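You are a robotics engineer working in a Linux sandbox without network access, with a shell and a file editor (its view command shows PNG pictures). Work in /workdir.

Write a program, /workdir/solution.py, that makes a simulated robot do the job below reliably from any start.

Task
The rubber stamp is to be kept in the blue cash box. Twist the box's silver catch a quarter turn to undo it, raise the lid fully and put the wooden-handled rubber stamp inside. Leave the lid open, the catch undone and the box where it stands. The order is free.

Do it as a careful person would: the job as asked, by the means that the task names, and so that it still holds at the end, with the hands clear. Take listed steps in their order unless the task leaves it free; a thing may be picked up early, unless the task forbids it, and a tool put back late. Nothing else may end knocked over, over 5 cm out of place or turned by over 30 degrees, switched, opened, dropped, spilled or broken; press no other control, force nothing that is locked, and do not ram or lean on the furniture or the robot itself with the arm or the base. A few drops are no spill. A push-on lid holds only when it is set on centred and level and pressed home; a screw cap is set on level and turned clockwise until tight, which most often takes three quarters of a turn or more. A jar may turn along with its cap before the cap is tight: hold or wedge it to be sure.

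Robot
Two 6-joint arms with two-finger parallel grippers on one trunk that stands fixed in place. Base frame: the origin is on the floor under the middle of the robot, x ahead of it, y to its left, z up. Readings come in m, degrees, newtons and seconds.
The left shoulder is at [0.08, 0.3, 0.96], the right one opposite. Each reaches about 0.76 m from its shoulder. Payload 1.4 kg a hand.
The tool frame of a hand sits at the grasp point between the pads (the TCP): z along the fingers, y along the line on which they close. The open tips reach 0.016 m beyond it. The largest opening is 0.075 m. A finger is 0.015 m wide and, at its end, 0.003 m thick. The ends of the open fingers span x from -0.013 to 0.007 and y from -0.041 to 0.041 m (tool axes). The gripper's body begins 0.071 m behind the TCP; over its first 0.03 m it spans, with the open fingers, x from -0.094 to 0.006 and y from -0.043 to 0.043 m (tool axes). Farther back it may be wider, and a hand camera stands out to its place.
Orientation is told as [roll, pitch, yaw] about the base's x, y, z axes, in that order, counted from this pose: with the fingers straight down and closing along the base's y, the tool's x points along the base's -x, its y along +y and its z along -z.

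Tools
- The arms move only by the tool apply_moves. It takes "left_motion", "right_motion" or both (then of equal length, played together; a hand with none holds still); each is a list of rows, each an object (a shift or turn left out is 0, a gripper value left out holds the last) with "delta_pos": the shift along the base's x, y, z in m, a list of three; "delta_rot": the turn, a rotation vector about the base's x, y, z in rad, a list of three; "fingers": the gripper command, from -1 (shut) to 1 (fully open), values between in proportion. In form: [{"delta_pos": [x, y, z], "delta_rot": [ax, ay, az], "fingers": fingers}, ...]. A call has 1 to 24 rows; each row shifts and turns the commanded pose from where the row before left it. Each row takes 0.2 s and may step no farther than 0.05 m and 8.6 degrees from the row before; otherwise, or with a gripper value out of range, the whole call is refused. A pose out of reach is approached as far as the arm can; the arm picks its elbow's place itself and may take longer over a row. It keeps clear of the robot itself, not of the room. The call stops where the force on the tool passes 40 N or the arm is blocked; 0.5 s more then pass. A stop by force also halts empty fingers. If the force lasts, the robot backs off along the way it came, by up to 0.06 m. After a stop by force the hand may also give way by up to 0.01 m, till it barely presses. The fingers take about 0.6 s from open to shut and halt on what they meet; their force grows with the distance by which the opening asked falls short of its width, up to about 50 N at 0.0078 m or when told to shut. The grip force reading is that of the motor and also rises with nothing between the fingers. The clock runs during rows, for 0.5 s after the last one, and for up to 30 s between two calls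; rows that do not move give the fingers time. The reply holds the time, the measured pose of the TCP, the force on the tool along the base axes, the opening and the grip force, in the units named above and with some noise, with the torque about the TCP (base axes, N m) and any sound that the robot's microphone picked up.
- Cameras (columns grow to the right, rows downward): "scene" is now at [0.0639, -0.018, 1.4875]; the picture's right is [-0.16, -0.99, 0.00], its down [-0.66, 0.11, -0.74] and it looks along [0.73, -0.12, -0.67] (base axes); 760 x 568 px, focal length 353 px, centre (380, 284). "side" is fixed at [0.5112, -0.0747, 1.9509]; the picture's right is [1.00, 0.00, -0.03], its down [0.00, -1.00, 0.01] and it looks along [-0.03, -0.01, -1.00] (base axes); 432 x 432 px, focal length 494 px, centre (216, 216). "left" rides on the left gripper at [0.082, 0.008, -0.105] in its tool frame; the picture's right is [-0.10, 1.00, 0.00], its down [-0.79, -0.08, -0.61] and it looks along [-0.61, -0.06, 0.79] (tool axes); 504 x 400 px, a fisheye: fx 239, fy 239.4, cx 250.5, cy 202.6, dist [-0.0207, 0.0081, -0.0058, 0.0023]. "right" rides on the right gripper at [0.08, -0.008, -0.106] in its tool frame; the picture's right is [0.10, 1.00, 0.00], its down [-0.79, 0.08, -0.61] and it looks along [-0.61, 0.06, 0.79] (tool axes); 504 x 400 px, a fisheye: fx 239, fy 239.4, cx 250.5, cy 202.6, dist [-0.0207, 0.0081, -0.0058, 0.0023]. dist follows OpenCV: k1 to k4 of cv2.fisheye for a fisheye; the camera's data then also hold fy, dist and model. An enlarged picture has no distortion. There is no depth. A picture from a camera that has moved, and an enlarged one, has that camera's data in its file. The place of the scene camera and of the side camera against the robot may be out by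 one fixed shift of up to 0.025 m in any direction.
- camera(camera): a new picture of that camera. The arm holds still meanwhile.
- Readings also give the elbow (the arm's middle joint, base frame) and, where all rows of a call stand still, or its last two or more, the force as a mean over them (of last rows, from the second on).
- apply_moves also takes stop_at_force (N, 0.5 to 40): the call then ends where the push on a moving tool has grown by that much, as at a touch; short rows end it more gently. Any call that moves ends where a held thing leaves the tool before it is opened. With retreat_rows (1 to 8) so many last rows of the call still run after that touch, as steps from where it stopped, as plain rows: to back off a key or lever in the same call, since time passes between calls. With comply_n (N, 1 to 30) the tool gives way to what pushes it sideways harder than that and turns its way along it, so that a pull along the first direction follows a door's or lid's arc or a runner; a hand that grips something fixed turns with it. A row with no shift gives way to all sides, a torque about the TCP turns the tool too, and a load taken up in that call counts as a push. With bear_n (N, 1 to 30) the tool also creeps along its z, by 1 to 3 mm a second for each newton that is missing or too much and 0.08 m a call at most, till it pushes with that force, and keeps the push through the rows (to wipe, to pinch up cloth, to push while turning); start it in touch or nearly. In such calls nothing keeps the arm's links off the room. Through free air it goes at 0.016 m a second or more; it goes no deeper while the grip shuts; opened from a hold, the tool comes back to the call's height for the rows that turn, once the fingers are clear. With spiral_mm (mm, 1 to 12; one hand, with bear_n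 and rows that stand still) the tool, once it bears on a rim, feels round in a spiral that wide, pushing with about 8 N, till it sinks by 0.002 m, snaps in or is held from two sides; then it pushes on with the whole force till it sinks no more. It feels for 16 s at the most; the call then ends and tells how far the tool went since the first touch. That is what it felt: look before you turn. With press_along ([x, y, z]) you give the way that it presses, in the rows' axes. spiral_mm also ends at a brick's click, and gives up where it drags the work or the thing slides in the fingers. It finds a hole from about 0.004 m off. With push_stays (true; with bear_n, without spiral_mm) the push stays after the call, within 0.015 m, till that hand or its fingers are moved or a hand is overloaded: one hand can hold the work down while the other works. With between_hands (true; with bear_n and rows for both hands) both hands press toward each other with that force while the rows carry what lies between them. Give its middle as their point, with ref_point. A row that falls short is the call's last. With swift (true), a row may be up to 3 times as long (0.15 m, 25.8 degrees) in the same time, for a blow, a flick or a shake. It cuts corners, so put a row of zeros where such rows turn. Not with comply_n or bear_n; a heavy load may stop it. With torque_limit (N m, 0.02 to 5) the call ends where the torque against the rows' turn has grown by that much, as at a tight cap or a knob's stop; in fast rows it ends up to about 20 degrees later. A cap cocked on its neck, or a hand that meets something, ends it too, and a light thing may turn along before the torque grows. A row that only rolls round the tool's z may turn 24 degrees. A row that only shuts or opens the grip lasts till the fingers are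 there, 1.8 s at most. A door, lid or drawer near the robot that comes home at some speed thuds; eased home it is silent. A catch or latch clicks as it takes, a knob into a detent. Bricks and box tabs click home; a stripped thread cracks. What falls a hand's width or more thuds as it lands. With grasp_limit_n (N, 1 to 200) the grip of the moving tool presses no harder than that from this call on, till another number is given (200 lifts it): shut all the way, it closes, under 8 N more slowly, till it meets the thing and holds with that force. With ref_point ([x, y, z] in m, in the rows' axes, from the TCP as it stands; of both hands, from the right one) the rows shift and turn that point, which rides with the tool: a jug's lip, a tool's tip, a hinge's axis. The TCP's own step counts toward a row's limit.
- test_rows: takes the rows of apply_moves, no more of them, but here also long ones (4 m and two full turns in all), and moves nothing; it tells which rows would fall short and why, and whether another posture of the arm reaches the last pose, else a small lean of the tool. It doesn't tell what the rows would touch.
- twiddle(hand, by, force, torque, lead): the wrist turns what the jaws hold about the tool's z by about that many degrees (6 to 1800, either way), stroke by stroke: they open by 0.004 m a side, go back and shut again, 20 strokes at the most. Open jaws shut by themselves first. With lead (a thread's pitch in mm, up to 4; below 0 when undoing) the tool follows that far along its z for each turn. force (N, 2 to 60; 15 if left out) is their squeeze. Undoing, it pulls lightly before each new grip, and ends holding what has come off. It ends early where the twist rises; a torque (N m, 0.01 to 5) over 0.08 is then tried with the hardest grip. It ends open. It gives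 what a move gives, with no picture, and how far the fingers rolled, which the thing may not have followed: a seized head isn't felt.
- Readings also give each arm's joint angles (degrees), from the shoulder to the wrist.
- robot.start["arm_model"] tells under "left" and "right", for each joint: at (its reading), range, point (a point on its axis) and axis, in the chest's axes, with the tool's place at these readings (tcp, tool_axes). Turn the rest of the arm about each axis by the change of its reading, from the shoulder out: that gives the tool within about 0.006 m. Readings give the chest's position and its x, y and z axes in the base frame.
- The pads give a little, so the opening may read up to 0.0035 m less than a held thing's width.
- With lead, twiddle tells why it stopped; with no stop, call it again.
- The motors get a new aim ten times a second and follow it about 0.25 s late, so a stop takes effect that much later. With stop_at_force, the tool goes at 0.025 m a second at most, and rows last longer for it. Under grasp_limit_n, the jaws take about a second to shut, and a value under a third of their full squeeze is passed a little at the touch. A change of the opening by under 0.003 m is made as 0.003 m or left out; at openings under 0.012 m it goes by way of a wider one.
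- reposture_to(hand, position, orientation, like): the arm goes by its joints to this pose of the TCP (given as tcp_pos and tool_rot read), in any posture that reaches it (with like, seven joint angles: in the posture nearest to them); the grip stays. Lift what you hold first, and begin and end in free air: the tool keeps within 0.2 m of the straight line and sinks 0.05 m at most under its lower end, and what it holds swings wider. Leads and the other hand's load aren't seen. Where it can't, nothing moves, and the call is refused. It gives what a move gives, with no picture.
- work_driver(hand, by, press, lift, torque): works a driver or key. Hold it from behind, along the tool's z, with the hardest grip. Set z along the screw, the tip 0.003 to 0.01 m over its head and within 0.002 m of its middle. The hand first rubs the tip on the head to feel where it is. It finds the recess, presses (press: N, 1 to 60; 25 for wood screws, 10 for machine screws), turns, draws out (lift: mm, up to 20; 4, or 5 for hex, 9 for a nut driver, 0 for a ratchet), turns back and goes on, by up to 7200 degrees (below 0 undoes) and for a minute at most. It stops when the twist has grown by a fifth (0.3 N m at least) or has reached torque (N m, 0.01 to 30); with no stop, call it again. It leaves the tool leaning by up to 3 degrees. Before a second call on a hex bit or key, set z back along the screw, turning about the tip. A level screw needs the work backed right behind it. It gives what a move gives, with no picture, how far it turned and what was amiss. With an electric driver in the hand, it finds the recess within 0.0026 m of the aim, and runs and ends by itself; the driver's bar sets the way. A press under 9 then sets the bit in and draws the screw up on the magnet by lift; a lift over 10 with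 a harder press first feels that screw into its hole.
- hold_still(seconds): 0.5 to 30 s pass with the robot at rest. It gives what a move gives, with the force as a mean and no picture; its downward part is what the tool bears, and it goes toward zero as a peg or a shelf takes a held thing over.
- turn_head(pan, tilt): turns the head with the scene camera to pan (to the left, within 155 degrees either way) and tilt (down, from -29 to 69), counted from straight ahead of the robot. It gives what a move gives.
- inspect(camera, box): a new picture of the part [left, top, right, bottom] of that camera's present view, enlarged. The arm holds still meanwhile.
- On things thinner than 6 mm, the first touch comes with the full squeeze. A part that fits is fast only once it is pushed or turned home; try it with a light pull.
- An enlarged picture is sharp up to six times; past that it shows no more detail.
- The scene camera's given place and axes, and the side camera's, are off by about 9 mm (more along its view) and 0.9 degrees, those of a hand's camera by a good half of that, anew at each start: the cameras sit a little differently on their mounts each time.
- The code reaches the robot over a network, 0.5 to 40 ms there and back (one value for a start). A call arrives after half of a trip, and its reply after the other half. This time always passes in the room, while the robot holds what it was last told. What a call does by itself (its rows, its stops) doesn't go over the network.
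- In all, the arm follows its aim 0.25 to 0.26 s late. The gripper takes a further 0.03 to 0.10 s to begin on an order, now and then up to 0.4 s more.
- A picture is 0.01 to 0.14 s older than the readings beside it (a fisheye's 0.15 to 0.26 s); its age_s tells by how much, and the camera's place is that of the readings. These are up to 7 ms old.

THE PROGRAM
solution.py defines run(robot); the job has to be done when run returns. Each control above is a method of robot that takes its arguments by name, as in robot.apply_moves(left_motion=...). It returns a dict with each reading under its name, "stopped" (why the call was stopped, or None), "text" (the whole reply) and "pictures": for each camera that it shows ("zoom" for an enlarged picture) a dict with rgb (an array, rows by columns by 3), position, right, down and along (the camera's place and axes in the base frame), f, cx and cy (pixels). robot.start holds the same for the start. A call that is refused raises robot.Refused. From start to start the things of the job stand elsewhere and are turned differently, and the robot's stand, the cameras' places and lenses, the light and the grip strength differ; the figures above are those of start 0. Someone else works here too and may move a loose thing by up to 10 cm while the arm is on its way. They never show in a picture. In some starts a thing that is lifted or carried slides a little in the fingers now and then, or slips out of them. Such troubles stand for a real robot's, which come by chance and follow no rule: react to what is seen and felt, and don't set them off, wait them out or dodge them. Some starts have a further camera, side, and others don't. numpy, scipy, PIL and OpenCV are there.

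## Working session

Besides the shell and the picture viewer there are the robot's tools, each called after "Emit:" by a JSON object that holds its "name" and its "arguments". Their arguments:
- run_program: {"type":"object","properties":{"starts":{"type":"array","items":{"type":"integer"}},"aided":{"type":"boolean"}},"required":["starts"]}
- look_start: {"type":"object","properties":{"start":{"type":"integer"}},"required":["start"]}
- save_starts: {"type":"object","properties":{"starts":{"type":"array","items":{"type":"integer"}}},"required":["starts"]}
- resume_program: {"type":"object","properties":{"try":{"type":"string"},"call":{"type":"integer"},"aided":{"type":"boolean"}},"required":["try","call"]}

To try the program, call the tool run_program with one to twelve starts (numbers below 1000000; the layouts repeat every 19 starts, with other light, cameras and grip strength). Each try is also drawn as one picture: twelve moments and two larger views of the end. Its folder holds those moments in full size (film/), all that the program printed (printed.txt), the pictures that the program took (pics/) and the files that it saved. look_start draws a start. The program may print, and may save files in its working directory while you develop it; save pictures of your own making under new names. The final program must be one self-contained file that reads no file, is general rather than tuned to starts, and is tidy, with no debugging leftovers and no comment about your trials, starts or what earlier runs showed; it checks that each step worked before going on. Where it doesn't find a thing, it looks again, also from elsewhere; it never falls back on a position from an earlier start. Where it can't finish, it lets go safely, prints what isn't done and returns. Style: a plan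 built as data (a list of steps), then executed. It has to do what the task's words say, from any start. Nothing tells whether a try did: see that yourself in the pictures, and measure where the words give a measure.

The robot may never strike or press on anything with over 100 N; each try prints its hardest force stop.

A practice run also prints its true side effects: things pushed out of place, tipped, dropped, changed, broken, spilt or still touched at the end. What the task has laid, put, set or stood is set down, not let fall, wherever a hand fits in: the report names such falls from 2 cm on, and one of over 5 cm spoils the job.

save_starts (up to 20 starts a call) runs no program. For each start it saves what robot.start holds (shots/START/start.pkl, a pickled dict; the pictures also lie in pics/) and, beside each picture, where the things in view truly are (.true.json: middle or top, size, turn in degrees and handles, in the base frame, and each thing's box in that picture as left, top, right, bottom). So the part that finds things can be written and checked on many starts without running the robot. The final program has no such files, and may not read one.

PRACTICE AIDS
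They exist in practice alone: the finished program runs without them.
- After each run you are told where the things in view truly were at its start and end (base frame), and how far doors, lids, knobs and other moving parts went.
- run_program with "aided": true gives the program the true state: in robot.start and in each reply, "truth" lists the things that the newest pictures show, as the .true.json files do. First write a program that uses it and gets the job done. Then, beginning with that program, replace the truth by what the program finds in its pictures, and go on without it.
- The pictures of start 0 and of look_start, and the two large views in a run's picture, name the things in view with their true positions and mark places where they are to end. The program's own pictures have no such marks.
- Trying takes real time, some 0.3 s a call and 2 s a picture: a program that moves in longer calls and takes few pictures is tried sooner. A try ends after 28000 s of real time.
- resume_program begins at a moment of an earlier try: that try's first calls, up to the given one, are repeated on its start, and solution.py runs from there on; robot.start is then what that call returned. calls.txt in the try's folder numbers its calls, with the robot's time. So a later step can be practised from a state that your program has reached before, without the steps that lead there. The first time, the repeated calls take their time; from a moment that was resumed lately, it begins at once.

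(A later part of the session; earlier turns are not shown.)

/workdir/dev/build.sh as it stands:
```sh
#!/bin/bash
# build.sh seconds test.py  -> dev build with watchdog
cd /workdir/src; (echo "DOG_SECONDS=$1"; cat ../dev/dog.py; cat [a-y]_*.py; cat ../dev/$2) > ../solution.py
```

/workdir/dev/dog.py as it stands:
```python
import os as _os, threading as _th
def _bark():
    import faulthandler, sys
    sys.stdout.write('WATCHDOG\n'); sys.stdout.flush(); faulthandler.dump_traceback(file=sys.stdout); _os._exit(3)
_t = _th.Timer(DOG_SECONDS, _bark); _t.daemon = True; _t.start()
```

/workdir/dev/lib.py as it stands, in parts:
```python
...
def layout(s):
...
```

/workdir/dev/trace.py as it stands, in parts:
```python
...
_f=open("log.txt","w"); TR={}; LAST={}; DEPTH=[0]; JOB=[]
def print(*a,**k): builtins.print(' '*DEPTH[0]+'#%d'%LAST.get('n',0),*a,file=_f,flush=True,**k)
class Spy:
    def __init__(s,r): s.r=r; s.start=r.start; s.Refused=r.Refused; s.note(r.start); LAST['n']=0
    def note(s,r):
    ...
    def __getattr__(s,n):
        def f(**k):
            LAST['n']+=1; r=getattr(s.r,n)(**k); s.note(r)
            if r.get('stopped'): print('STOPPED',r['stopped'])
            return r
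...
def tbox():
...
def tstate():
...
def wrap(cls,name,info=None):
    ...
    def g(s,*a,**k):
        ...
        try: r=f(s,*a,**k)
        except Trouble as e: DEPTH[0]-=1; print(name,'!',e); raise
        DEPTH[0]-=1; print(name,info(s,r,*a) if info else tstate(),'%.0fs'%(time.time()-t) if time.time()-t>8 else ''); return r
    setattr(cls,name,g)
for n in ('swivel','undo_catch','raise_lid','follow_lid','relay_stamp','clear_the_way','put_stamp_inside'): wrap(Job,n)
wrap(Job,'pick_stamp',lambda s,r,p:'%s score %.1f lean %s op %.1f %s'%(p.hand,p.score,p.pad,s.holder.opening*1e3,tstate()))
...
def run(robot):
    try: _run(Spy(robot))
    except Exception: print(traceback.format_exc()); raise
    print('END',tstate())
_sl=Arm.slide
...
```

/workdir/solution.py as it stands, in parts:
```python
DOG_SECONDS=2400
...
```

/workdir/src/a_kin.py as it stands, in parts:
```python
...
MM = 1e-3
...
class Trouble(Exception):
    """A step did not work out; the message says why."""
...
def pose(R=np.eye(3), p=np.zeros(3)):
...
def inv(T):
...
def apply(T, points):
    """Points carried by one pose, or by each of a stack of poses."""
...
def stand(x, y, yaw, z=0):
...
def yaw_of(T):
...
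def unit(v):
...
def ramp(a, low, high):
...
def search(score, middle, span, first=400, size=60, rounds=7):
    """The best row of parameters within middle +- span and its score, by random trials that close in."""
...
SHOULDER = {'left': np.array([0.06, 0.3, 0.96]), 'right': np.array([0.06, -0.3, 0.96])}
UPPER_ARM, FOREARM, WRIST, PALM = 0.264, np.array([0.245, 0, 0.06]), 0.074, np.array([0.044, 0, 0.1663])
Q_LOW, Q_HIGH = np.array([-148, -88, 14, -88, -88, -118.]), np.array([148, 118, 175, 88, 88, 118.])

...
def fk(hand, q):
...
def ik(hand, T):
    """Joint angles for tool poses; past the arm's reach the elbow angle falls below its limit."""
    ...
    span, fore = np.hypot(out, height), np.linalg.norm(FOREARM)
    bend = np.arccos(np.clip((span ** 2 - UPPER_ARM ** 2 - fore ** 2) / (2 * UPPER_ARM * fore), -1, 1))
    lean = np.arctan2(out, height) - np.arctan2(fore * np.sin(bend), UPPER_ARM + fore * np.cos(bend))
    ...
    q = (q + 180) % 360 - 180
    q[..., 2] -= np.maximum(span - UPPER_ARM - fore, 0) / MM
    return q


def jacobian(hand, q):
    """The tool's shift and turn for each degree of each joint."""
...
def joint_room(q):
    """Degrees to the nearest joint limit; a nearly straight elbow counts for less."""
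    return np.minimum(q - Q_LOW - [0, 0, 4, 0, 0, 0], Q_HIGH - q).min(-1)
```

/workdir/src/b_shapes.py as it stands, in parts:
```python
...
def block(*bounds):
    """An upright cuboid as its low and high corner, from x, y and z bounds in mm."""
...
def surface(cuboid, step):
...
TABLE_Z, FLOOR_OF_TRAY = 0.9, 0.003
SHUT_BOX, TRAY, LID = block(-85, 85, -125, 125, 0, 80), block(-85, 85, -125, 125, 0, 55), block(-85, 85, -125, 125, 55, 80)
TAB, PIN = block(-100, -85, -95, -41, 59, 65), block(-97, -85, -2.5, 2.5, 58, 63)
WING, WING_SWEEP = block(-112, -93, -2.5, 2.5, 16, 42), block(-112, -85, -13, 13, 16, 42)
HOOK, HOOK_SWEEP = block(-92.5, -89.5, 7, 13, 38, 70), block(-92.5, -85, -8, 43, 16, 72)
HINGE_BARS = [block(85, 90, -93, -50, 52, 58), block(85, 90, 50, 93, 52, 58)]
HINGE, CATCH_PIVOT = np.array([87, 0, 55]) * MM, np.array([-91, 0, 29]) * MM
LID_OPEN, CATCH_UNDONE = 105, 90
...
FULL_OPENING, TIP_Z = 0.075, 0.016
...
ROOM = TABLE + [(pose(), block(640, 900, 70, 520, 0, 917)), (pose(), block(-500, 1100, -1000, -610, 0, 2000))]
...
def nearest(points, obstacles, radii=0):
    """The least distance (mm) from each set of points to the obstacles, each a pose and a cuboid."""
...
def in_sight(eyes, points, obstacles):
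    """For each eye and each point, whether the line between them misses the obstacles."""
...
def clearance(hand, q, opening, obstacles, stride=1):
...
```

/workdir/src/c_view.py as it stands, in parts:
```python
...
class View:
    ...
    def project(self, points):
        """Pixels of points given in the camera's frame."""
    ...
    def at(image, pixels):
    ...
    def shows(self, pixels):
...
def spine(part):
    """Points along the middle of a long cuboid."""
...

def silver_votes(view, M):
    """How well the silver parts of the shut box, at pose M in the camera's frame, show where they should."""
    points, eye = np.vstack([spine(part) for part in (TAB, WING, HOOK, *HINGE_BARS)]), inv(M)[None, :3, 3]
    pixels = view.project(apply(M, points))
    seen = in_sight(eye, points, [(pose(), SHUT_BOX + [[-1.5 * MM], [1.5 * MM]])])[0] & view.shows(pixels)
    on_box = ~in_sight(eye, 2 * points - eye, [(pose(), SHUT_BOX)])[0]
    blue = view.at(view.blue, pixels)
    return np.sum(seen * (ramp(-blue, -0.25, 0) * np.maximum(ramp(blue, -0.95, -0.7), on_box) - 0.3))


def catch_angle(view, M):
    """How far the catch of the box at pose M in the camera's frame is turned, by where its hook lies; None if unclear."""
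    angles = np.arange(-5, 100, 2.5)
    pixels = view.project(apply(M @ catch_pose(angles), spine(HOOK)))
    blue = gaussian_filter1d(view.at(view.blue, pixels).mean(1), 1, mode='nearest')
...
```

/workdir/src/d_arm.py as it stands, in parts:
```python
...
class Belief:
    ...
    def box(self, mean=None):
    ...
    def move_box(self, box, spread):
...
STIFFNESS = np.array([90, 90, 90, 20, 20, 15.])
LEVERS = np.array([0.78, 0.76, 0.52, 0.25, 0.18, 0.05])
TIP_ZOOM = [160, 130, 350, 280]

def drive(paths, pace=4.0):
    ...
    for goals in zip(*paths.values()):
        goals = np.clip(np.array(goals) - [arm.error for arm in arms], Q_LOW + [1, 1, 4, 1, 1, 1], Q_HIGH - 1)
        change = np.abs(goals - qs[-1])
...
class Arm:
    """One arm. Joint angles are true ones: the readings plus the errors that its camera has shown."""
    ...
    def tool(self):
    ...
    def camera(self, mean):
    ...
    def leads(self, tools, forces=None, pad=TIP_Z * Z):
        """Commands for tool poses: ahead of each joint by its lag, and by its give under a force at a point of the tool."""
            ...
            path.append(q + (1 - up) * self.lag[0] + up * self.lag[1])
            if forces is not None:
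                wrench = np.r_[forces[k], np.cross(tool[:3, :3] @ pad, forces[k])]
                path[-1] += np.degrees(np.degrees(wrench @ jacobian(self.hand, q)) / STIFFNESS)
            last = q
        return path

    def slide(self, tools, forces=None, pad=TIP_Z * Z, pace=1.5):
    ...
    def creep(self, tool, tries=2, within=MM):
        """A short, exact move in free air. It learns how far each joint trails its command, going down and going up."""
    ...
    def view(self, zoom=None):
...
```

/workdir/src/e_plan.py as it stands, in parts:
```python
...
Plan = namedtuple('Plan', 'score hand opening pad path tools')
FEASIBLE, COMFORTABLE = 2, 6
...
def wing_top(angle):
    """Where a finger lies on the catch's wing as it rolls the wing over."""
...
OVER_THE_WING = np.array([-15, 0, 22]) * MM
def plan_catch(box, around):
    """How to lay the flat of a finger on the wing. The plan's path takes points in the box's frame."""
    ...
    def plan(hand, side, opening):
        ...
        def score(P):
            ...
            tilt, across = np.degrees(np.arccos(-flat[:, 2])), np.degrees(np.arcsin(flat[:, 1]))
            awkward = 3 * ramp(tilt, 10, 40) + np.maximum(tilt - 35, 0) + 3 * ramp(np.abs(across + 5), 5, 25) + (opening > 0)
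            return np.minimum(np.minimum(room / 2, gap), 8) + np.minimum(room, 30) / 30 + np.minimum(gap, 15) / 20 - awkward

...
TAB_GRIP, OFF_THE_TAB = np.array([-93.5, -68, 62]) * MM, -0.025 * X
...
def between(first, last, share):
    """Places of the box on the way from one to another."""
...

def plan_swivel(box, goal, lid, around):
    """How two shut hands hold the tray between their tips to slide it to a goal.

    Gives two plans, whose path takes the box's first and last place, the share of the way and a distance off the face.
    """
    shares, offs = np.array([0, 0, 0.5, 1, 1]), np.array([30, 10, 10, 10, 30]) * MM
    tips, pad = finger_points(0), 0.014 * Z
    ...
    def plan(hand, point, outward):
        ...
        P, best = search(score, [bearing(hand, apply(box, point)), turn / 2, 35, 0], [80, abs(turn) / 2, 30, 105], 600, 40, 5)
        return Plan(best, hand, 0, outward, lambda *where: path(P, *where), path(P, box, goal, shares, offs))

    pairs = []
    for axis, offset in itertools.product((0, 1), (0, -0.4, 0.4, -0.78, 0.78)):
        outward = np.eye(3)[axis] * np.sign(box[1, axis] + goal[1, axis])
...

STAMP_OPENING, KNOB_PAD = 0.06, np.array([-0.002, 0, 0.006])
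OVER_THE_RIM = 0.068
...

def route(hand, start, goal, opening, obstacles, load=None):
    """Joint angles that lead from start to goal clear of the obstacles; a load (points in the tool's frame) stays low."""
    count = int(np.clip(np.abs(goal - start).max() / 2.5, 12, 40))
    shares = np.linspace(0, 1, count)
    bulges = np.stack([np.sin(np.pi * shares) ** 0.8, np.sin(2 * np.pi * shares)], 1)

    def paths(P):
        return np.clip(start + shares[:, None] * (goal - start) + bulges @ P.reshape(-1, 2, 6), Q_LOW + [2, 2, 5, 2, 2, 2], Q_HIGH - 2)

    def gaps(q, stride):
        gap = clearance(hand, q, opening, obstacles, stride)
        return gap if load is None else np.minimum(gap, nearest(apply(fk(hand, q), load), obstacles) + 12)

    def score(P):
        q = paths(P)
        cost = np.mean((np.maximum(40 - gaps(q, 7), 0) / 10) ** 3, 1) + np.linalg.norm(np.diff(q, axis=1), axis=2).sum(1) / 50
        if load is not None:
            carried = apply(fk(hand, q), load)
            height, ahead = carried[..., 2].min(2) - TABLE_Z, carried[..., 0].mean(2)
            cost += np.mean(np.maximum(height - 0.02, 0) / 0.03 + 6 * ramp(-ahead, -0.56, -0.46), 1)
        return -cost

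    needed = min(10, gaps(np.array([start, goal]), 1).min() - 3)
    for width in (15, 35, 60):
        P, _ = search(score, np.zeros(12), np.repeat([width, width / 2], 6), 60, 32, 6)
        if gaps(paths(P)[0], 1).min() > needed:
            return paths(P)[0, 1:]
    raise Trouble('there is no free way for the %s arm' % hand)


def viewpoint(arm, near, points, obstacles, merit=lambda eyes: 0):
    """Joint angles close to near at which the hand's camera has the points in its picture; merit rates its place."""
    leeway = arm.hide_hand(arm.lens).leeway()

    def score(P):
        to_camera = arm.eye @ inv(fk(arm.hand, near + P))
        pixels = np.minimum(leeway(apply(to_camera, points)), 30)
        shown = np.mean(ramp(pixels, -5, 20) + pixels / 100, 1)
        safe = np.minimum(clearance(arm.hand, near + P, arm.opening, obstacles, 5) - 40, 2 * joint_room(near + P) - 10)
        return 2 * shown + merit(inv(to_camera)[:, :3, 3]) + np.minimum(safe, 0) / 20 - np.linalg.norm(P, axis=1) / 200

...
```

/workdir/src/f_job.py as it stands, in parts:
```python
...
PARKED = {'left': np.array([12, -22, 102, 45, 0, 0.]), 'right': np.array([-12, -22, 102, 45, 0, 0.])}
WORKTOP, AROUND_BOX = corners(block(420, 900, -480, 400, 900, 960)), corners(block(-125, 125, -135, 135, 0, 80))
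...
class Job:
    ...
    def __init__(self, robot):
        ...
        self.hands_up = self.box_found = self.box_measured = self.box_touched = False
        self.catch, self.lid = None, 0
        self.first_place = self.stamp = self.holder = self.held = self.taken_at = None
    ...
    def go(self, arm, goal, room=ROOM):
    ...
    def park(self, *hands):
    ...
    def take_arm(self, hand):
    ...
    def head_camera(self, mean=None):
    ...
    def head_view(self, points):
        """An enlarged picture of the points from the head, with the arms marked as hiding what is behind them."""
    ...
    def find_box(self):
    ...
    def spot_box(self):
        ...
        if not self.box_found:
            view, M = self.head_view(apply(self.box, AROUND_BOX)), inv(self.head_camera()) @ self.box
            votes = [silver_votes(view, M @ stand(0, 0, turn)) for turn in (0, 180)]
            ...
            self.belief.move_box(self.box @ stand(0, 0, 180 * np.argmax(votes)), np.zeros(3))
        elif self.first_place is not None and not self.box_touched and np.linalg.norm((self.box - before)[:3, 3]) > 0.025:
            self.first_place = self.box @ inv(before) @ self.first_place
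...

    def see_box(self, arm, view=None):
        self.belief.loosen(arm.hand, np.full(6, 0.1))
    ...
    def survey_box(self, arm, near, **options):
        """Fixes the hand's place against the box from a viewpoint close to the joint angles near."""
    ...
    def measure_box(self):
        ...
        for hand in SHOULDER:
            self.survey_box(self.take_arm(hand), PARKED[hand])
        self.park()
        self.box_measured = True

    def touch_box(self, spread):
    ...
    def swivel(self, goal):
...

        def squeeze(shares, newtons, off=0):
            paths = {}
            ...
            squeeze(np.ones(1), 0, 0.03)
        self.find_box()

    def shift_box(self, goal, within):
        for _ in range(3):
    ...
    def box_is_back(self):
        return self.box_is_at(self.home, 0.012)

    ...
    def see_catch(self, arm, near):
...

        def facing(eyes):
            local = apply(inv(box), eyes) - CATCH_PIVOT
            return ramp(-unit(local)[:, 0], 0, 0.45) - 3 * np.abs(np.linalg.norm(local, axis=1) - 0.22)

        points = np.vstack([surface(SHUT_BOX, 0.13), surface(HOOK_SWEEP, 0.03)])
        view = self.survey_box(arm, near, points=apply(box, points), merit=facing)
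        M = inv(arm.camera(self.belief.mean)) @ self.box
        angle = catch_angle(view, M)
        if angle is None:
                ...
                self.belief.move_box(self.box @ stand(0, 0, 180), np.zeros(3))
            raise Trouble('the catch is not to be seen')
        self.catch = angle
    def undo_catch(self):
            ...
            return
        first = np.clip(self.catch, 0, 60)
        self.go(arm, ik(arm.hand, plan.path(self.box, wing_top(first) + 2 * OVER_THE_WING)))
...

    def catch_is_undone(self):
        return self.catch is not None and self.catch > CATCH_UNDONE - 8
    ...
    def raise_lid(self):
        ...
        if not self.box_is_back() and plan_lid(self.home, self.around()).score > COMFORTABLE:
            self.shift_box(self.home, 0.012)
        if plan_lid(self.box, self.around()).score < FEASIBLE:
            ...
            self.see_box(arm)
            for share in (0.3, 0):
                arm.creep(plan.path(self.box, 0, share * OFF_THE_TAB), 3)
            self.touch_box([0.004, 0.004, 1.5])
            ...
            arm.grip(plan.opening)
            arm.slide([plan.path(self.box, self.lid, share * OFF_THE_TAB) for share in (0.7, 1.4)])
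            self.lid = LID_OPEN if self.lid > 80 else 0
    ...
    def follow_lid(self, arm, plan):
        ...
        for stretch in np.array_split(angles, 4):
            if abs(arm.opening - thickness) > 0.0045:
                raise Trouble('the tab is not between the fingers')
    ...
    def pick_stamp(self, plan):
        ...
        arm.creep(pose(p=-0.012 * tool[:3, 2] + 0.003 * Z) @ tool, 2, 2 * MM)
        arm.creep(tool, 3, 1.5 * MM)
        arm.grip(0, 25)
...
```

View /workdir/view/a.png

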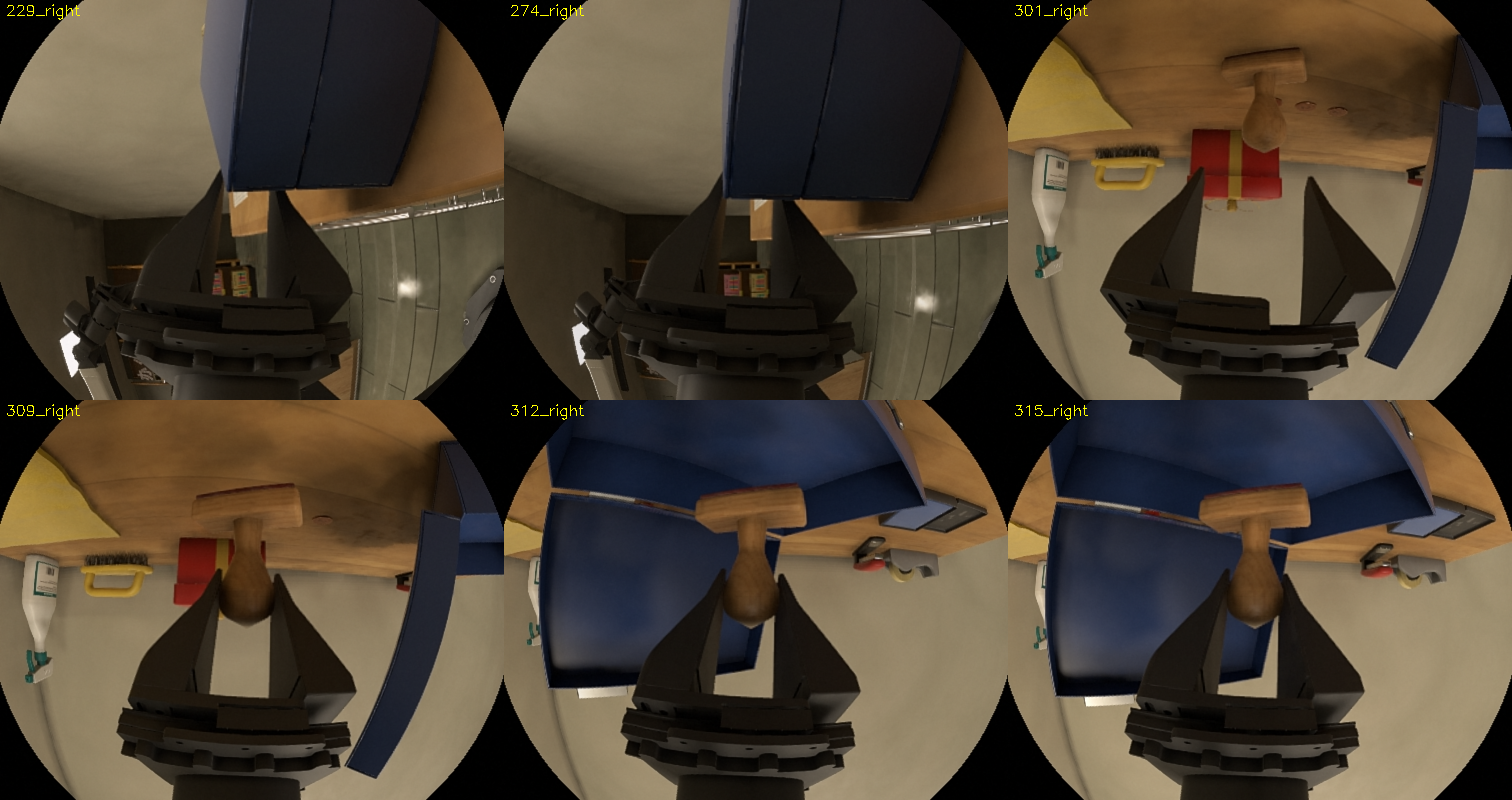

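```bash
cd /workdir/src; cat > /workdir/dev/ed.py <<'E'
def sub(f,a,b):
    f='/workdir/src/'+f; s=open(f).read(); assert s.count(a)==1,(f,s.count(a),a); open(f,'w').write(s.replace(a,b))
def cut(f,a,z,b):
    """replace from the start of a up to (not including) z"""
    f='/workdir/src/'+f; s=open(f).read(); assert s.count(a)==1,(f,s.count(a),a); i=s.index(a); j=s.index(z,i+1) if z else len(s); open(f,'w').write(s[:i]+b+s[j:])
E
cd ../dev; python3 - <<'E'
from ed import *
# --- ik
cut('a_kin.py','    bend = np.arccos(','    lean =','''    longest = np.sqrt(UPPER_ARM ** 2 + fore ** 2 + 2 * UPPER_ARM * fore * np.cos(np.radians(LEAST_BEND)))
    bend = np.arccos(np.clip((np.minimum(span, longest) ** 2 - UPPER_ARM ** 2 - fore ** 2) / (2 * UPPER_ARM * fore), -1, 1))
''')
sub('a_kin.py','np.maximum(span - UPPER_ARM - fore, 0) / MM','np.maximum(span - longest, 0) / MM')
sub('a_kin.py','Q_LOW, Q_HIGH = np.array([-148, -88, 14, -88, -88, -118.]), np.array([148, 118, 175, 88, 88, 118.])',
 'Q_LOW, Q_HIGH = np.array([-148, -88, 18, -88, -88, -118.]), np.array([148, 118, 175, 88, 88, 118.])\nLEAST_BEND = 4.24')
cut('a_kin.py','    """Degrees to the nearest joint limit; a nearly',None,'''    """Degrees to the nearest joint limit."""
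    return np.minimum(q - Q_LOW, Q_HIGH - q).min(-1)
''')
sub('d_arm.py','Q_LOW + [1, 1, 4, 1, 1, 1], Q_HIGH - 1)','Q_LOW, Q_HIGH)')
# --- leads
cut('d_arm.py','''            if forces is not None:
                wrench''','            last = q','''            if forces is not None:
                J = jacobian(self.hand, q)
                give = np.degrees(np.degrees(np.r_[forces[k], np.cross(tool[:3, :3] @ pad, forces[k])] @ J) / STIFFNESS)
                path[-1] += give / max(np.linalg.norm(J[:3] @ give) / MOST_GIVE, 1)
''')
sub('d_arm.py','TIP_ZOOM =','MOST_GIVE = 0.064\nTIP_ZOOM =')
# --- route
cut('e_plan.py','def route(','def viewpoint','''def route(hand, start, goal, opening, obstacles, load=None):
    """Joint angles that lead from start to goal clear of the obstacles; a load (points in the tool's frame) stays low."""
    def gaps(q, stride=1):
        gap = clearance(hand, q, opening, obstacles, stride)
        return gap if load is None else np.minimum(gap, nearest(apply(fk(hand, q), load), obstacles) + 12)

    def way_out(q):
        """Short straight steps of the tool into freer air."""
        steps, directions = [q], unit(surface(block(-1, 1, -1, 1, -1, 1), MM))
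        for _ in range(3):
            now = gaps(steps[-1])
            if now > 22:
                break
            tries = ik(hand, pose(p=directions[:, None] * [[0.005], [0.01]]) @ fk(hand, steps[-1]))
            gain = np.where(joint_room(tries).min(1) > 0, gaps(tries).sum(1) - 2 * now, 0)
            if gain.max() < 3:
                break
            steps.append(tries[np.argmax(gain), 1])
        return steps

    head, tail = (way_out(start), way_out(goal)[::-1]) if np.abs(goal - start).max() > 12 else ([start], [goal])
    first, last = head[-1], tail[0]
    shares = np.linspace(0, 1, int(np.clip(np.abs(last - first).max() / 2.5, 12, 40)))
    bulges = np.stack([np.sin(np.pi * shares) ** 0.8, np.sin(2 * np.pi * shares)], 1)

    def paths(P):
        return np.clip(first + shares[:, None] * (last - first) + bulges @ P.reshape(-1, 2, 6), Q_LOW, Q_HIGH)

    def score(P):
        q = paths(P)
        cost = np.mean((np.maximum(40 - gaps(q, 7), 0) / 10) ** 3, 1) + np.linalg.norm(np.diff(q, axis=1), axis=2).sum(1) / 50
        if load is not None:
            carried = apply(fk(hand, q), load)
            height, ahead = carried[..., 2].min(2) - TABLE_Z, carried[..., 0].mean(2)
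            cost += np.mean(np.maximum(height - 0.02, 0) / 0.03 + 6 * ramp(-ahead, -0.56, -0.46), 1)
        return -cost

    path = paths(np.zeros(12))[0]
    straight = gaps(path)
    if load is not None or np.any(straight < np.minimum(np.interp(shares, [0, 0.3, 0.7, 1], [straight[0] - 2, 35, 35, straight[-1] - 2]), 35)):
        for width in (15, 35, 60):
            path = paths(search(score, np.zeros(12), np.repeat([width, width / 2], 6), 60, 32, 6)[0])[0]
            if gaps(path).min() > min(12, straight[0] - 3, straight[-1] - 3):
                break
        else:
            raise Trouble('there is no free way for the %s arm' % hand)
    return np.vstack([head, path[1:-1], tail])[1:]


''')
# --- catch plan
sub('e_plan.py','3 * ramp(tilt, 10, 40) + np.maximum(tilt - 35, 0) + 3 * ramp(np.abs(across + 5), 5, 25) + (opening > 0)',
 '1.5 * ramp(tilt, 20, 40) + np.maximum(tilt - 35, 0) + 4 * ramp(np.abs(across - 17), 2, 35) + (opening > 0)')
sub('e_plan.py','np.minimum(np.minimum(room / 2, gap), 8) + np.minimum(room, 30) / 30 + np.minimum(gap, 15) / 20 - awkward',
 'np.minimum(np.minimum(room / 2, gap), 8) + np.minimum(room, 30) / 30 + np.minimum(gap, 15) / 20 - awkward + 2')
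cut('f_job.py','''        first = np.clip(self.catch, 0, 60)''','    def catch_is_undone','''        top = wing_top(np.clip(self.catch, 0, 60)) - 2 * MM * Y
        self.go(arm, ik(arm.hand, plan.path(self.box, top + 2 * OVER_THE_WING)))
        self.see_box(arm)
        try:
            arm.slide([plan.path(self.box, top + OVER_THE_WING)])
            arm.creep(plan.path(self.box, top + 0.01 * Z), 3)
            self.see_box(arm)
            arm.creep(plan.path(self.box, top + 0.004 * Z), 4)
            self.touch_box([0.002, 0.002, 0.7])
            self.roll_wing(arm, plan, top)
        finally:
            arm.slide([plan.path(self.box, wing_top(CATCH_UNDONE) + way) for way in (0, 0.014 * Z, 2 * OVER_THE_WING)])
        self.see_catch(arm, near)

    def roll_wing(self, arm, plan, top):
        """Presses on the wing and pushes harder and harder along the box, till the finger has gone over with it."""
        for down, along in ((1, 0), (4, 0), (9, 0), (9, 2), (9, 3.5), (9, 5), (9, 6.5), (9, 8)):
            arm.slide([plan.path(self.box, top)], [self.box[:3, :3] @ (along * Y - down * Z)], plan.pad)
            _, y, z = apply(inv(self.box) @ arm.tool, plan.pad)
            if y > 0.016 or z < CATCH_PIVOT[2] + 0.002:
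                break
        arm.slide([plan.path(self.box, wing_top(CATCH_UNDONE))], [self.box[:3, :3] @ (1 * Y - 6 * Z)], plan.pad)

''')
# --- lid
cut('f_job.py','''            arm.slide([plan.path(self.box, self.lid, share * OFF_THE_TAB) for share in (0.7, 1.4)])''','''        self.find_box()''','''            back = -0.04 * arm.tool[:3, 2] * (self.lid > 45)
            arm.slide([pose(p=share * back) @ plan.path(self.box, self.lid, share * OFF_THE_TAB) for share in (0, 0.6, 1.2)])
            self.lid = LID_OPEN if self.lid > 80 else 0
''')
sub('f_job.py','if abs(arm.opening - thickness) > 0.0045:','if not thickness - 0.0055 < arm.opening < thickness + 0.005:')
sub('f_job.py','''            for share in (0.3, 0):
                arm.creep(plan.path(self.box, 0, share * OFF_THE_TAB), 3)''','''            for share in (0.3, 0):
                arm.creep(plan.path(self.box, 0, share * OFF_THE_TAB), 4)''')
sub('f_job.py','arm.creep(tool, 3, 1.5 * MM)','arm.creep(tool, 5, 1.5 * MM)')
# --- swivel
sub('e_plan.py','''def plan_swivel(''','''SQUEEZE, BOX_DRAG, DRAG_RADIUS = 8, 6, 0.115


def drag_on(box, goal):
    """The force and the torque that it takes to slide the box towards a goal."""
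    shift, turn = (goal - box)[:3, 3], np.radians(yaw_of(inv(box) @ goal)) * DRAG_RADIUS
    size = np.sqrt(shift @ shift + turn ** 2 + 1e-12)
    return BOX_DRAG * shift / size, BOX_DRAG * DRAG_RADIUS * turn / size


def grasp_forces(contacts, force, torque):
    """The forces at two opposite contacts (each a point and an outward normal) that add up to a force and a torque."""
    points, normals = np.swapaxes(contacts, 0, 1)
    forces, along = force / 2 - SQUEEZE * normals, np.cross(Z, normals)
    rub = (torque - np.cross(points, forces)[:, 2].sum()) / np.cross(points, along)[:, 2].sum()
    return forces + np.clip(rub, -0.4 * SQUEEZE, 0.4 * SQUEEZE) * along, rub


def plan_swivel(''')
sub('e_plan.py','Plan(best, hand, 0, outward, lambda','Plan(best, hand, 0, np.array([point, outward]), lambda')
cut('e_plan.py','''    pairs = []
''','STAMP_OPENING, KNOB_PAD','''    def merit(pair):
        rub = grasp_forces([plan.pad for plan in pair], 0 * X, drag_on(box, goal)[1])[1]
        return min(plan.score for plan in pair) + sum(plan.score for plan in pair) / 10 - 1.5 * abs(rub)

    pairs = []
    for axis in (1, 0):
        outward, along = np.eye(3)[axis] * np.sign(box[1, axis] + goal[1, axis]), np.eye(3)[1 - axis]
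        sides = [[plan(hand, (sign * outward + offset * along) * TRAY[1] + 0.035 * Z, sign * outward)
                  for offset in (-0.78, -0.4, 0, 0.4, 0.78)] for hand, sign in zip(SHOULDER, (1, -1))]
        pairs += itertools.product(*sides)
        if merit(max(pairs, key=merit)) > COMFORTABLE:
            break
    pair = max(pairs, key=merit)
    return min(plan.score for plan in pair), pair


''')
sub('e_plan.py','''a distance off the face.
''','''a distance off the face.
    Their pad field holds the point that is touched and the outward normal there.
''')
cut('f_job.py','        def squeeze(shares','    def shift_box','''        force, torque = drag_on(box, goal)

        def squeeze(shares, firm, driving=0, off=0):
            axes, contacts = between(box, goal, shares)[:, :3, :3], np.array([plan.pad for plan in plans])
            forces = np.array([grasp_forces(contacts, force @ R, torque)[0] for R in axes])
            forces = driving * forces - (1 - driving) * firm * SQUEEZE * contacts[:, 1]
            drive({arm: arm.leads(plan.path(box, goal, shares, off), (axes @ forces[:, k, :, None])[..., 0])
                   for k, (arm, plan) in enumerate(pairs)}, 1.5)

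        for arm, plan in pairs:
            arm.creep(plan.path(box, goal, 0, 0.005), 3, 2 * MM)
        self.touch_box([0.005, 0.005, 2])
        try:
            squeeze(np.zeros(1), 0.2)
            self.belief.move_box(goal, np.zeros(3))
            squeeze(np.linspace(0, 1, 8), 1, 1)
            squeeze(np.ones(1), 0)
        finally:
            squeeze(np.ones(1), 0, off=0.03)
        self.find_box()

''')
sub('f_job.py','return self.box_is_at(self.home, 0.012)','return self.box_is_at(self.home, 0.022)')
sub('f_job.py','self.shift_box(self.home, 0.012)','self.shift_box(self.home, 0.022)')
# --- votes
cut('c_view.py','def silver_votes','def catch_angle','''def silver_votes(view, M):
    """How well the silver parts of the shut box, at pose M in the camera's frame, show where they should."""
    points = np.array([[spine(part) + shift for shift in 2 * MM * np.array([0 * Z, Z, -Z, Y, -Y])]
                       for part in (TAB, WING, HOOK, *HINGE_BARS)])
    flat, eye = points.reshape(-1, 3), inv(M)[None, :3, 3]
    pixels = view.project(apply(M, flat))
    seen = in_sight(eye, flat, [(pose(), SHUT_BOX + [[-1.5 * MM], [1.5 * MM]])])[0] & view.shows(pixels)
    on_box = ~in_sight(eye, 2 * flat - eye, [(pose(), SHUT_BOX + [[3 * MM], [-3 * MM]])])[0]
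    blue = view.at(view.blue, pixels)
    votes = seen * (ramp(-blue, -0.25, 0) * np.maximum(ramp(blue, -0.95, -0.7), on_box) - 0.45)
    return votes.reshape(points.shape[:3]).sum(2).max(1).sum()


''')
cut('f_job.py','''            view, M = self.head_view(apply(self.box, AROUND_BOX))''','''        elif self.first_place is not None and not''','''            view = self.head_view(apply(self.box, AROUND_BOX))
            self.belief.see_box(view, self.head_camera, 0)
            self.tell_front(view, self.head_camera())
''')
sub('f_job.py','''    def see_box(self, arm, view=None):''','''    def tell_front(self, view, camera):
        """Adds a picture's evidence on which of the long faces has the catch."""
        M = inv(camera) @ self.box
        self.front_votes += silver_votes(view, M) - silver_votes(view, M @ stand(0, 0, 180))
        if self.front_votes < 0:
            self.front_votes *= -1
            self.belief.move_box(self.box @ stand(0, 0, 180), np.zeros(3))

    def see_box(self, arm, view=None):''')
sub('f_job.py','''            self.survey_box(self.take_arm(hand), PARKED[hand])
        self.park()
        self.box_measured = True''','''            def facing(eyes):
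                return ramp(np.abs(unit(apply(inv(self.box), eyes))[:, 0]), 0.3, 0.7) * (self.front_votes < 6)

            arm = self.take_arm(hand)
            self.tell_front(self.survey_box(arm, PARKED[hand], merit=facing), arm.camera(self.belief.mean))
        self.park()
        self.box_measured = True''')
cut('f_job.py','''        M = inv(arm.camera(self.belief.mean)) @ self.box
        angle''','''            raise Trouble('the catch is not''','''        angle = catch_angle(view, inv(arm.camera(self.belief.mean)) @ self.box)
        if angle is None:
            if self.catch is None:
                self.tell_front(view, arm.camera(self.belief.mean))
''')
sub('f_job.py','self.catch, self.lid = None, 0','self.catch, self.lid, self.front_votes = None, 0, 0')
E
cat >> trace.py <<'E'
wrap(Job,'tell_front',lambda s,r,*a:'%.1f yaw %.0f'%(s.front_votes,yaw_of(s.box)))
_gr=Arm.grip
def grip(s,o,n=200):
    _gr(s,o,n)
    if n!=200: print('grip %.1f'%(s.opening*1e3))
Arm.grip=grip
_dr=drive
def drive(paths,pace=4.0):
    _dr(paths,pace)
    if len(paths)==2 and pace<2 and 'cash box' in TR:
        print('both',*[apply(inv(tbox())@a.tool,TIP_Z*Z)*1e3 for a in paths],TR['cash box']['centre'][:2],TR['cash box']['yaw'])
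E
cat > q5.py <<'E'
from lib import *
for s in range(19):
    B,st=layout(s); B=B@stand(0,0,{2:50,14:50,18:50,4:15,9:20,11:25,12:30}.get(s,0)); p=plan_catch(B,ROOM); T=p.path(B,wing_top(0)); q=ik(p.hand,T); J=jacobian(p.hand,q)
    flat=T[:3,:3]@unit(np.array([0,np.sign(p.pad[1]),0.13]))@B[:3,:3]
    F=-10*Z; w=np.r_[F,np.cross(T[:3,:3]@p.pad,F)]; dq=np.degrees(np.degrees(w@J)/STIFFNESS)
    print(s,p.hand,p.opening,'%.1f'%p.score,'flat',flat,'z',T[:3,2]@B[:3,:3],'mm/N %.1f'%(np.linalg.norm(J[:3]@dq)*100),'room %.0f'%joint_room(q))
E
OMP_NUM_THREADS=1 timeout 300 python3 q5.py
```

```text
0 right 0 11.5 flat [ 0.08  0.31 -0.95] z [ 0.81 -0.54 -0.24] mm/N 5.5 room 44
1 left 0.075 4.9 flat [ 0.06 -0.16 -0.99] z [ 0.14  0.95 -0.27] mm/N 8.2 room 26
2 left 0.075 6.6 flat [ 0.05 -0.17 -0.98] z [ 0.17  0.94 -0.28] mm/N 6.5 room 36
3 left 0 11.5 flat [ 0.07  0.32 -0.94] z [ 0.84 -0.48 -0.24] mm/N 5.6 room 32
4 left 0.075 4.4 flat [ 0.06 -0.15 -0.99] z [ 0.13  0.95 -0.27] mm/N 8.8 room 25
5 left 0 11.5 flat [ 0.13  0.3  -0.94] z [ 0.81 -0.55 -0.21] mm/N 7.0 room 34
6 left 0 11.5 flat [ 0.08  0.3  -0.95] z [ 0.8  -0.55 -0.24] mm/N 7.0 room 34
7 left 0 11.5 flat [ 0.09  0.32 -0.94] z [ 0.81 -0.54 -0.24] mm/N 8.4 room 38
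8 left 0 11.2 flat [-0.23  0.26 -0.94] z [ 0.93  0.15 -0.32] mm/N 5.0 room 24
9 left 0.075 3.5 flat [ 0.08 -0.14 -0.99] z [ 0.1   0.96 -0.25] mm/N 8.0 room 26
10 left 0.075 6.8 flat [ 0.06 -0.18 -0.98] z [ 0.17  0.94 -0.29] mm/N 8.9 room 30
11 left 0.075 3.9 flat [ 0.07 -0.16 -0.99] z [ 0.11  0.95 -0.27] mm/N 5.6 room 25
12 left 0.075 6.3 flat [ 0.05 -0.18 -0.98] z [ 0.17  0.94 -0.29] mm/N 6.3 room 32
13 left 0.075 8.2 flat [-0.25  0.26 -0.93] z [ 0.79  0.58 -0.19] mm/N 6.6 room 31
14 left 0.075 5.6 flat [ 0.06 -0.17 -0.98] z [ 0.15  0.95 -0.28] mm/N 5.8 room 28
15 left 0.075 8.3 flat [-0.26  0.29 -0.92] z [ 0.8   0.56 -0.19] mm/N 7.4 room 37
16 left 0.075 6.8 flat [ 0.05 -0.18 -0.98] z [ 0.18  0.94 -0.29] mm/N 8.6 room 32
17 left 0 11.5 flat [ 0.09  0.32 -0.94] z [ 0.82 -0.53 -0.24] mm/N 5.7 room 35
18 left 0.075 7.3 flat [ 0.19 -0.1  -0.98] z [ 0.16  0.97 -0.2 ] mm/N 8.9 room 24
```

```bash
cd /workdir/dev; python3 - <<'E'
s=open('trace.py').read()
s=s.replace("            LAST['n']+=1; r=","            if time.time()-T0>DOG_SECONDS-200 or LAST.get('tr',0)>MAXTR: raise Abort()\n            LAST['n']+=1; r=")
s=s.replace("class Spy:","class Abort(BaseException): pass\nT0=time.time(); MAXTR=4\nclass Spy:")
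s=s.replace("def print(*a,**k): builtins.print(","def print(*a,**k):\n    if a and a[0]=='Trouble:': LAST['tr']=LAST.get('tr',0)+1; return\n    builtins.print(")
s=s.replace("    except Exception: print(traceback","    except Abort: print('ABORT')\n    except Exception: print(traceback")
s=s.replace("    print('END',tstate())","    print('END',tstate(),'%.0fs cpu %.0fs'%(time.time()-T0,time.process_time()))")
s=s.replace("if r.get('stopped'): print('STOPPED',r['stopped'])","if r.get('stopped'): print('STOPPED',r['stopped'][:70])")
s=s.replace("except Trouble as e: DEPTH[0]-=1; print(name,'!',e); raise","except Trouble as e:\n            DEPTH[0]-=1\n            if not getattr(e,'told',0): print(name,'!',e); e.told=1\n            raise")
s=s.replace("for n in ('swivel',","for n in ('recover','find_box'): wrap(Job,n,lambda s,r:'')\nfor n in ('swivel',")
s=s.replace("DEPTH[0]-=1; print(name,info(s,r,*a) if info else tstate(),'%.0fs'%(time.time()-t) if time.time()-t>8 else ''); return r","DEPTH[0]-=1; txt=info(s,r,*a) if info else tstate()\n        if txt or not info: print(name,txt,'%.0fs'%(time.time()-t) if time.time()-t>8 else '')\n        return r")
open('trace.py','w').write(s)
E
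./build.sh 1300 trace.py;  OMP_NUM_THREADS=1 timeout 200 python3 mock.py 2; cut -c1-150 /tmp/log.txt | tail -12
```

```text
mock ok 2 112 calls
  #22 spot_box True [576.5  69.4] 174.7 lid 0 
#103 find_stamp ! the stamp is not to be seen
  #105 spot_box True [577.0  69.5] 174.9 lid 0 
 #105 nearest_place 50 15s
  #110 see_box l False 0.05 tip [  16.1 -237.5  154.1] moved [0.0 0.0 0.0]
 #110 swivel ! the box is not where it was seen
  #114 spot_box True [576.8  68.9] 175.0 lid 0 
 #114 nearest_place 50 14s
  #118 see_box l False 0.05 tip [  30.8 -190.1  149.4] moved [0.0 0.0 0.0]
 #118 swivel ! the box is not where it was seen
 #118 ABORT
 #118 END T[c0 l-0 box [0.591, 0.061] 174 st [0.803, -0.102, 0.939] t0] 63s cpu 63s
```

Emit:
{"name": "run_program", "arguments": {"starts": [20,33], "aided": true}}

```text
start 20: the program ran to its end; ended at 371 s after 165 calls; force stops 0; side effects: none; picture: runs/018_start20/film.png
truly, at the start (base frame, m): cash box catch middle [0.736, 0.214, 0.937], turned to 0.0 degrees (shut 0.0, open 90.0); cash box lid middle [0.69, 0.134, 0.976], turned to -0.0 degrees (shut 0.0, open 105.0); rubber stamp middle [0.699, -0.207, 0.939], turned 31.0 degrees; cash box middle [0.691, 0.129, 0.927], turned -117.0 degrees; stock card middle [0.57, 0.44, 0.9], turned -90.0 degrees; top side drawer unit drawer middle [0.712, 0.25, 0.773], slid to 0.0 (shut 0.0, open 0.475); microfibre cloth middle [0.701, -0.479, 0.903], its own corners [[0.531, -0.645, 0.903], [0.855, -0.647, 0.904], [0.863, -0.324, 0.903], [0.54, -0.322, 0.905]], 100% lying open; ink pad middle [0.76, 0.35, 0.908], turned 0.0 degrees; coin middle [0.78, -0.14, 0.901], turned 60.0 degrees; second side drawer unit drawer middle [0.712, 0.25, 0.619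], slid to 0.0 (shut 0.0, open 0.475); side cupboard door middle [0.515, -0.352, 0.485], turned to 0.0 degrees (shut 0.0, open 108.0); coin middle [0.78, -0.1, 0.901], turned 30.0 degrees
truly, at the end (base frame, m): cash box catch middle [0.74, 0.208, 0.927], turned to 90.0 degrees (shut 0.0, open 90.0); cash box lid middle [0.634, 0.007, 1.038], turned to 105.0 degrees (shut 0.0, open 105.0); rubber stamp middle [0.68, 0.133, 0.943], turned 43.0 degrees; cash box middle [0.692, 0.124, 0.927], turned -115.0 degrees; stock card middle [0.57, 0.44, 0.9], turned -90.0 degrees; microfibre cloth middle [0.701, -0.479, 0.903], its own corners [[0.531, -0.645, 0.903], [0.855, -0.647, 0.904], [0.863, -0.324, 0.903], [0.54, -0.322, 0.905]], 100% lying open; ink pad middle [0.76, 0.35, 0.908], turned 0.0 degrees
truly, parts that move: cash box catch turns from 0 (shut) to 90 (open) degrees: 0 at the start, 0 to 90 on the way, 90 at the end; cash box lid turns from 0 (shut) to 105 (open) degrees: -0 at the start, -0 to 105 on the way, 105 at the end; top side drawer unit drawer slides from 0 (shut) to 475 (open) mm: 0 at the start, 0 to 0 on the way, 0 at the end; second side drawer unit drawer slides from 0 (shut) to 475 (open) mm: 0 at the start, 0 to 0 on the way, 0 at the end; side cupboard door turns from 0 (shut) to 108 (open) degrees: 0 at the start, 0 to 0 on the way, 0 at the end; stapler arm turns from 0 (shut) to 9 (open) degrees: -0 at the start, -0 to -0 on the way, -0 at the end; spray bottle trigger turns from 0 (shut) to 20 (open) degrees: -0 at the start, -0 to -0 on the way, -0 at the end

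start 33: the program crashed; ended at 32 s after 22 calls; force stops 0; side effects: none; picture: runs/018_start33/film.png
truly, at the start (base frame, m): cash box catch middle [0.652, 0.06, 0.937], turned to 0.0 degrees (shut 0.0, open 90.0); cash box lid middle [0.564, 0.089, 0.976], turned to -0.0 degrees (shut 0.0, open 105.0); rubber stamp middle [0.66, -0.282, 0.939], turned 96.0 degrees; cash box middle [0.559, 0.087, 0.927], turned 165.0 degrees; stock card middle [0.57, 0.34, 0.9], turned -90.0 degrees; top side drawer unit drawer middle [0.712, 0.15, 0.773], slid to 0.0 (shut 0.0, open 0.475); ink pad middle [0.76, 0.25, 0.908], turned 0.0 degrees; coin middle [0.78, -0.24, 0.901], turned 60.0 degrees; coin middle [0.78, -0.2, 0.901], turned 30.0 degrees; coin middle [0.78, -0.16, 0.901], turned 0.0 degrees; microfibre cloth middle [0.701, -0.579, 0.903], its own corners [[0.531, -0.745, 0.903], [0.855, -0.747, 0.904], [0.863, -0.424, 0.903], [0.54, -0.422, 0.905]], 100% lying open; side cupboard door middle [0.515, -0.452, 0.485], turned to 0.0 degrees (shut 0.0, open 108.0); second side drawer unit drawer middle [0.712, 0.15, 0.619], slid to 0.0 (shut 0.0, open 0.475)
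truly, at the end (base frame, m): cash box catch middle [0.652, 0.06, 0.937], turned to 0.0 degrees (shut 0.0, open 90.0); cash box lid middle [0.564, 0.089, 0.976], turned to -0.0 degrees (shut 0.0, open 105.0); rubber stamp middle [0.66, -0.282, 0.939], turned 96.0 degrees; cash box middle [0.559, 0.087, 0.927], turned 165.0 degrees; stock card middle [0.57, 0.34, 0.9], turned -90.0 degrees
truly, parts that move: cash box catch turns from 0 (shut) to 90 (open) degrees: 0 at the start, 0 to 0 on the way, 0 at the end; cash box lid turns from 0 (shut) to 105 (open) degrees: -0 at the start, -0 to -0 on the way, -0 at the end; top side drawer unit drawer slides from 0 (shut) to 475 (open) mm: 0 at the start, 0 to 0 on the way, 0 at the end; side cupboard door turns from 0 (shut) to 108 (open) degrees: 0 at the start, 0 to 0 on the way, 0 at the end; second side drawer unit drawer slides from 0 (shut) to 475 (open) mm: 0 at the start, 0 to 0 on the way, 0 at the end
Traceback (most recent call last):
  File "solution.py", line 1814, in run
    try: _run(Spy(robot))
         ~~~~^^^^^^^^^^^^
  File "solution.py", line 1734, in run
    if not step.done(job) and not attempt(job, step.act):
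                                  ~~~~~~~^^^^^^^^^^^^^^^
  File "solution.py", line 1722, in attempt
    act(job)
    ~~~^^^^^
  File "solution.py", line 1777, in g
    try: r=f(s,*a,**k)
           ~^^^^^^^^^^
  File "solution.py", line 1647, in clear_the_way
    freely, later = work(ROOM), self.best_pick(self.home, LID_OPEN)
                    ~~~~^^^^^^
  File "solution.py", line 1645, in work
    return [plan_catch(place, around), plan_lid(place, around)] + (plan_swivel(self.home, place, 0, around)[1] if turned else [])
           ~~~~~~~~~~~~~~~~~~~~~~~~~~~~~~~~~~~~~~~~~~~~~~~~~~~~~^~~~~~~~~~~~~~~~~~~~~~~~~~~~~~~~~~~~~~~~~~~~~~~~~~~~~~~~~~~~~~~~~
TypeError: can only concatenate list (not "tuple") to list
```

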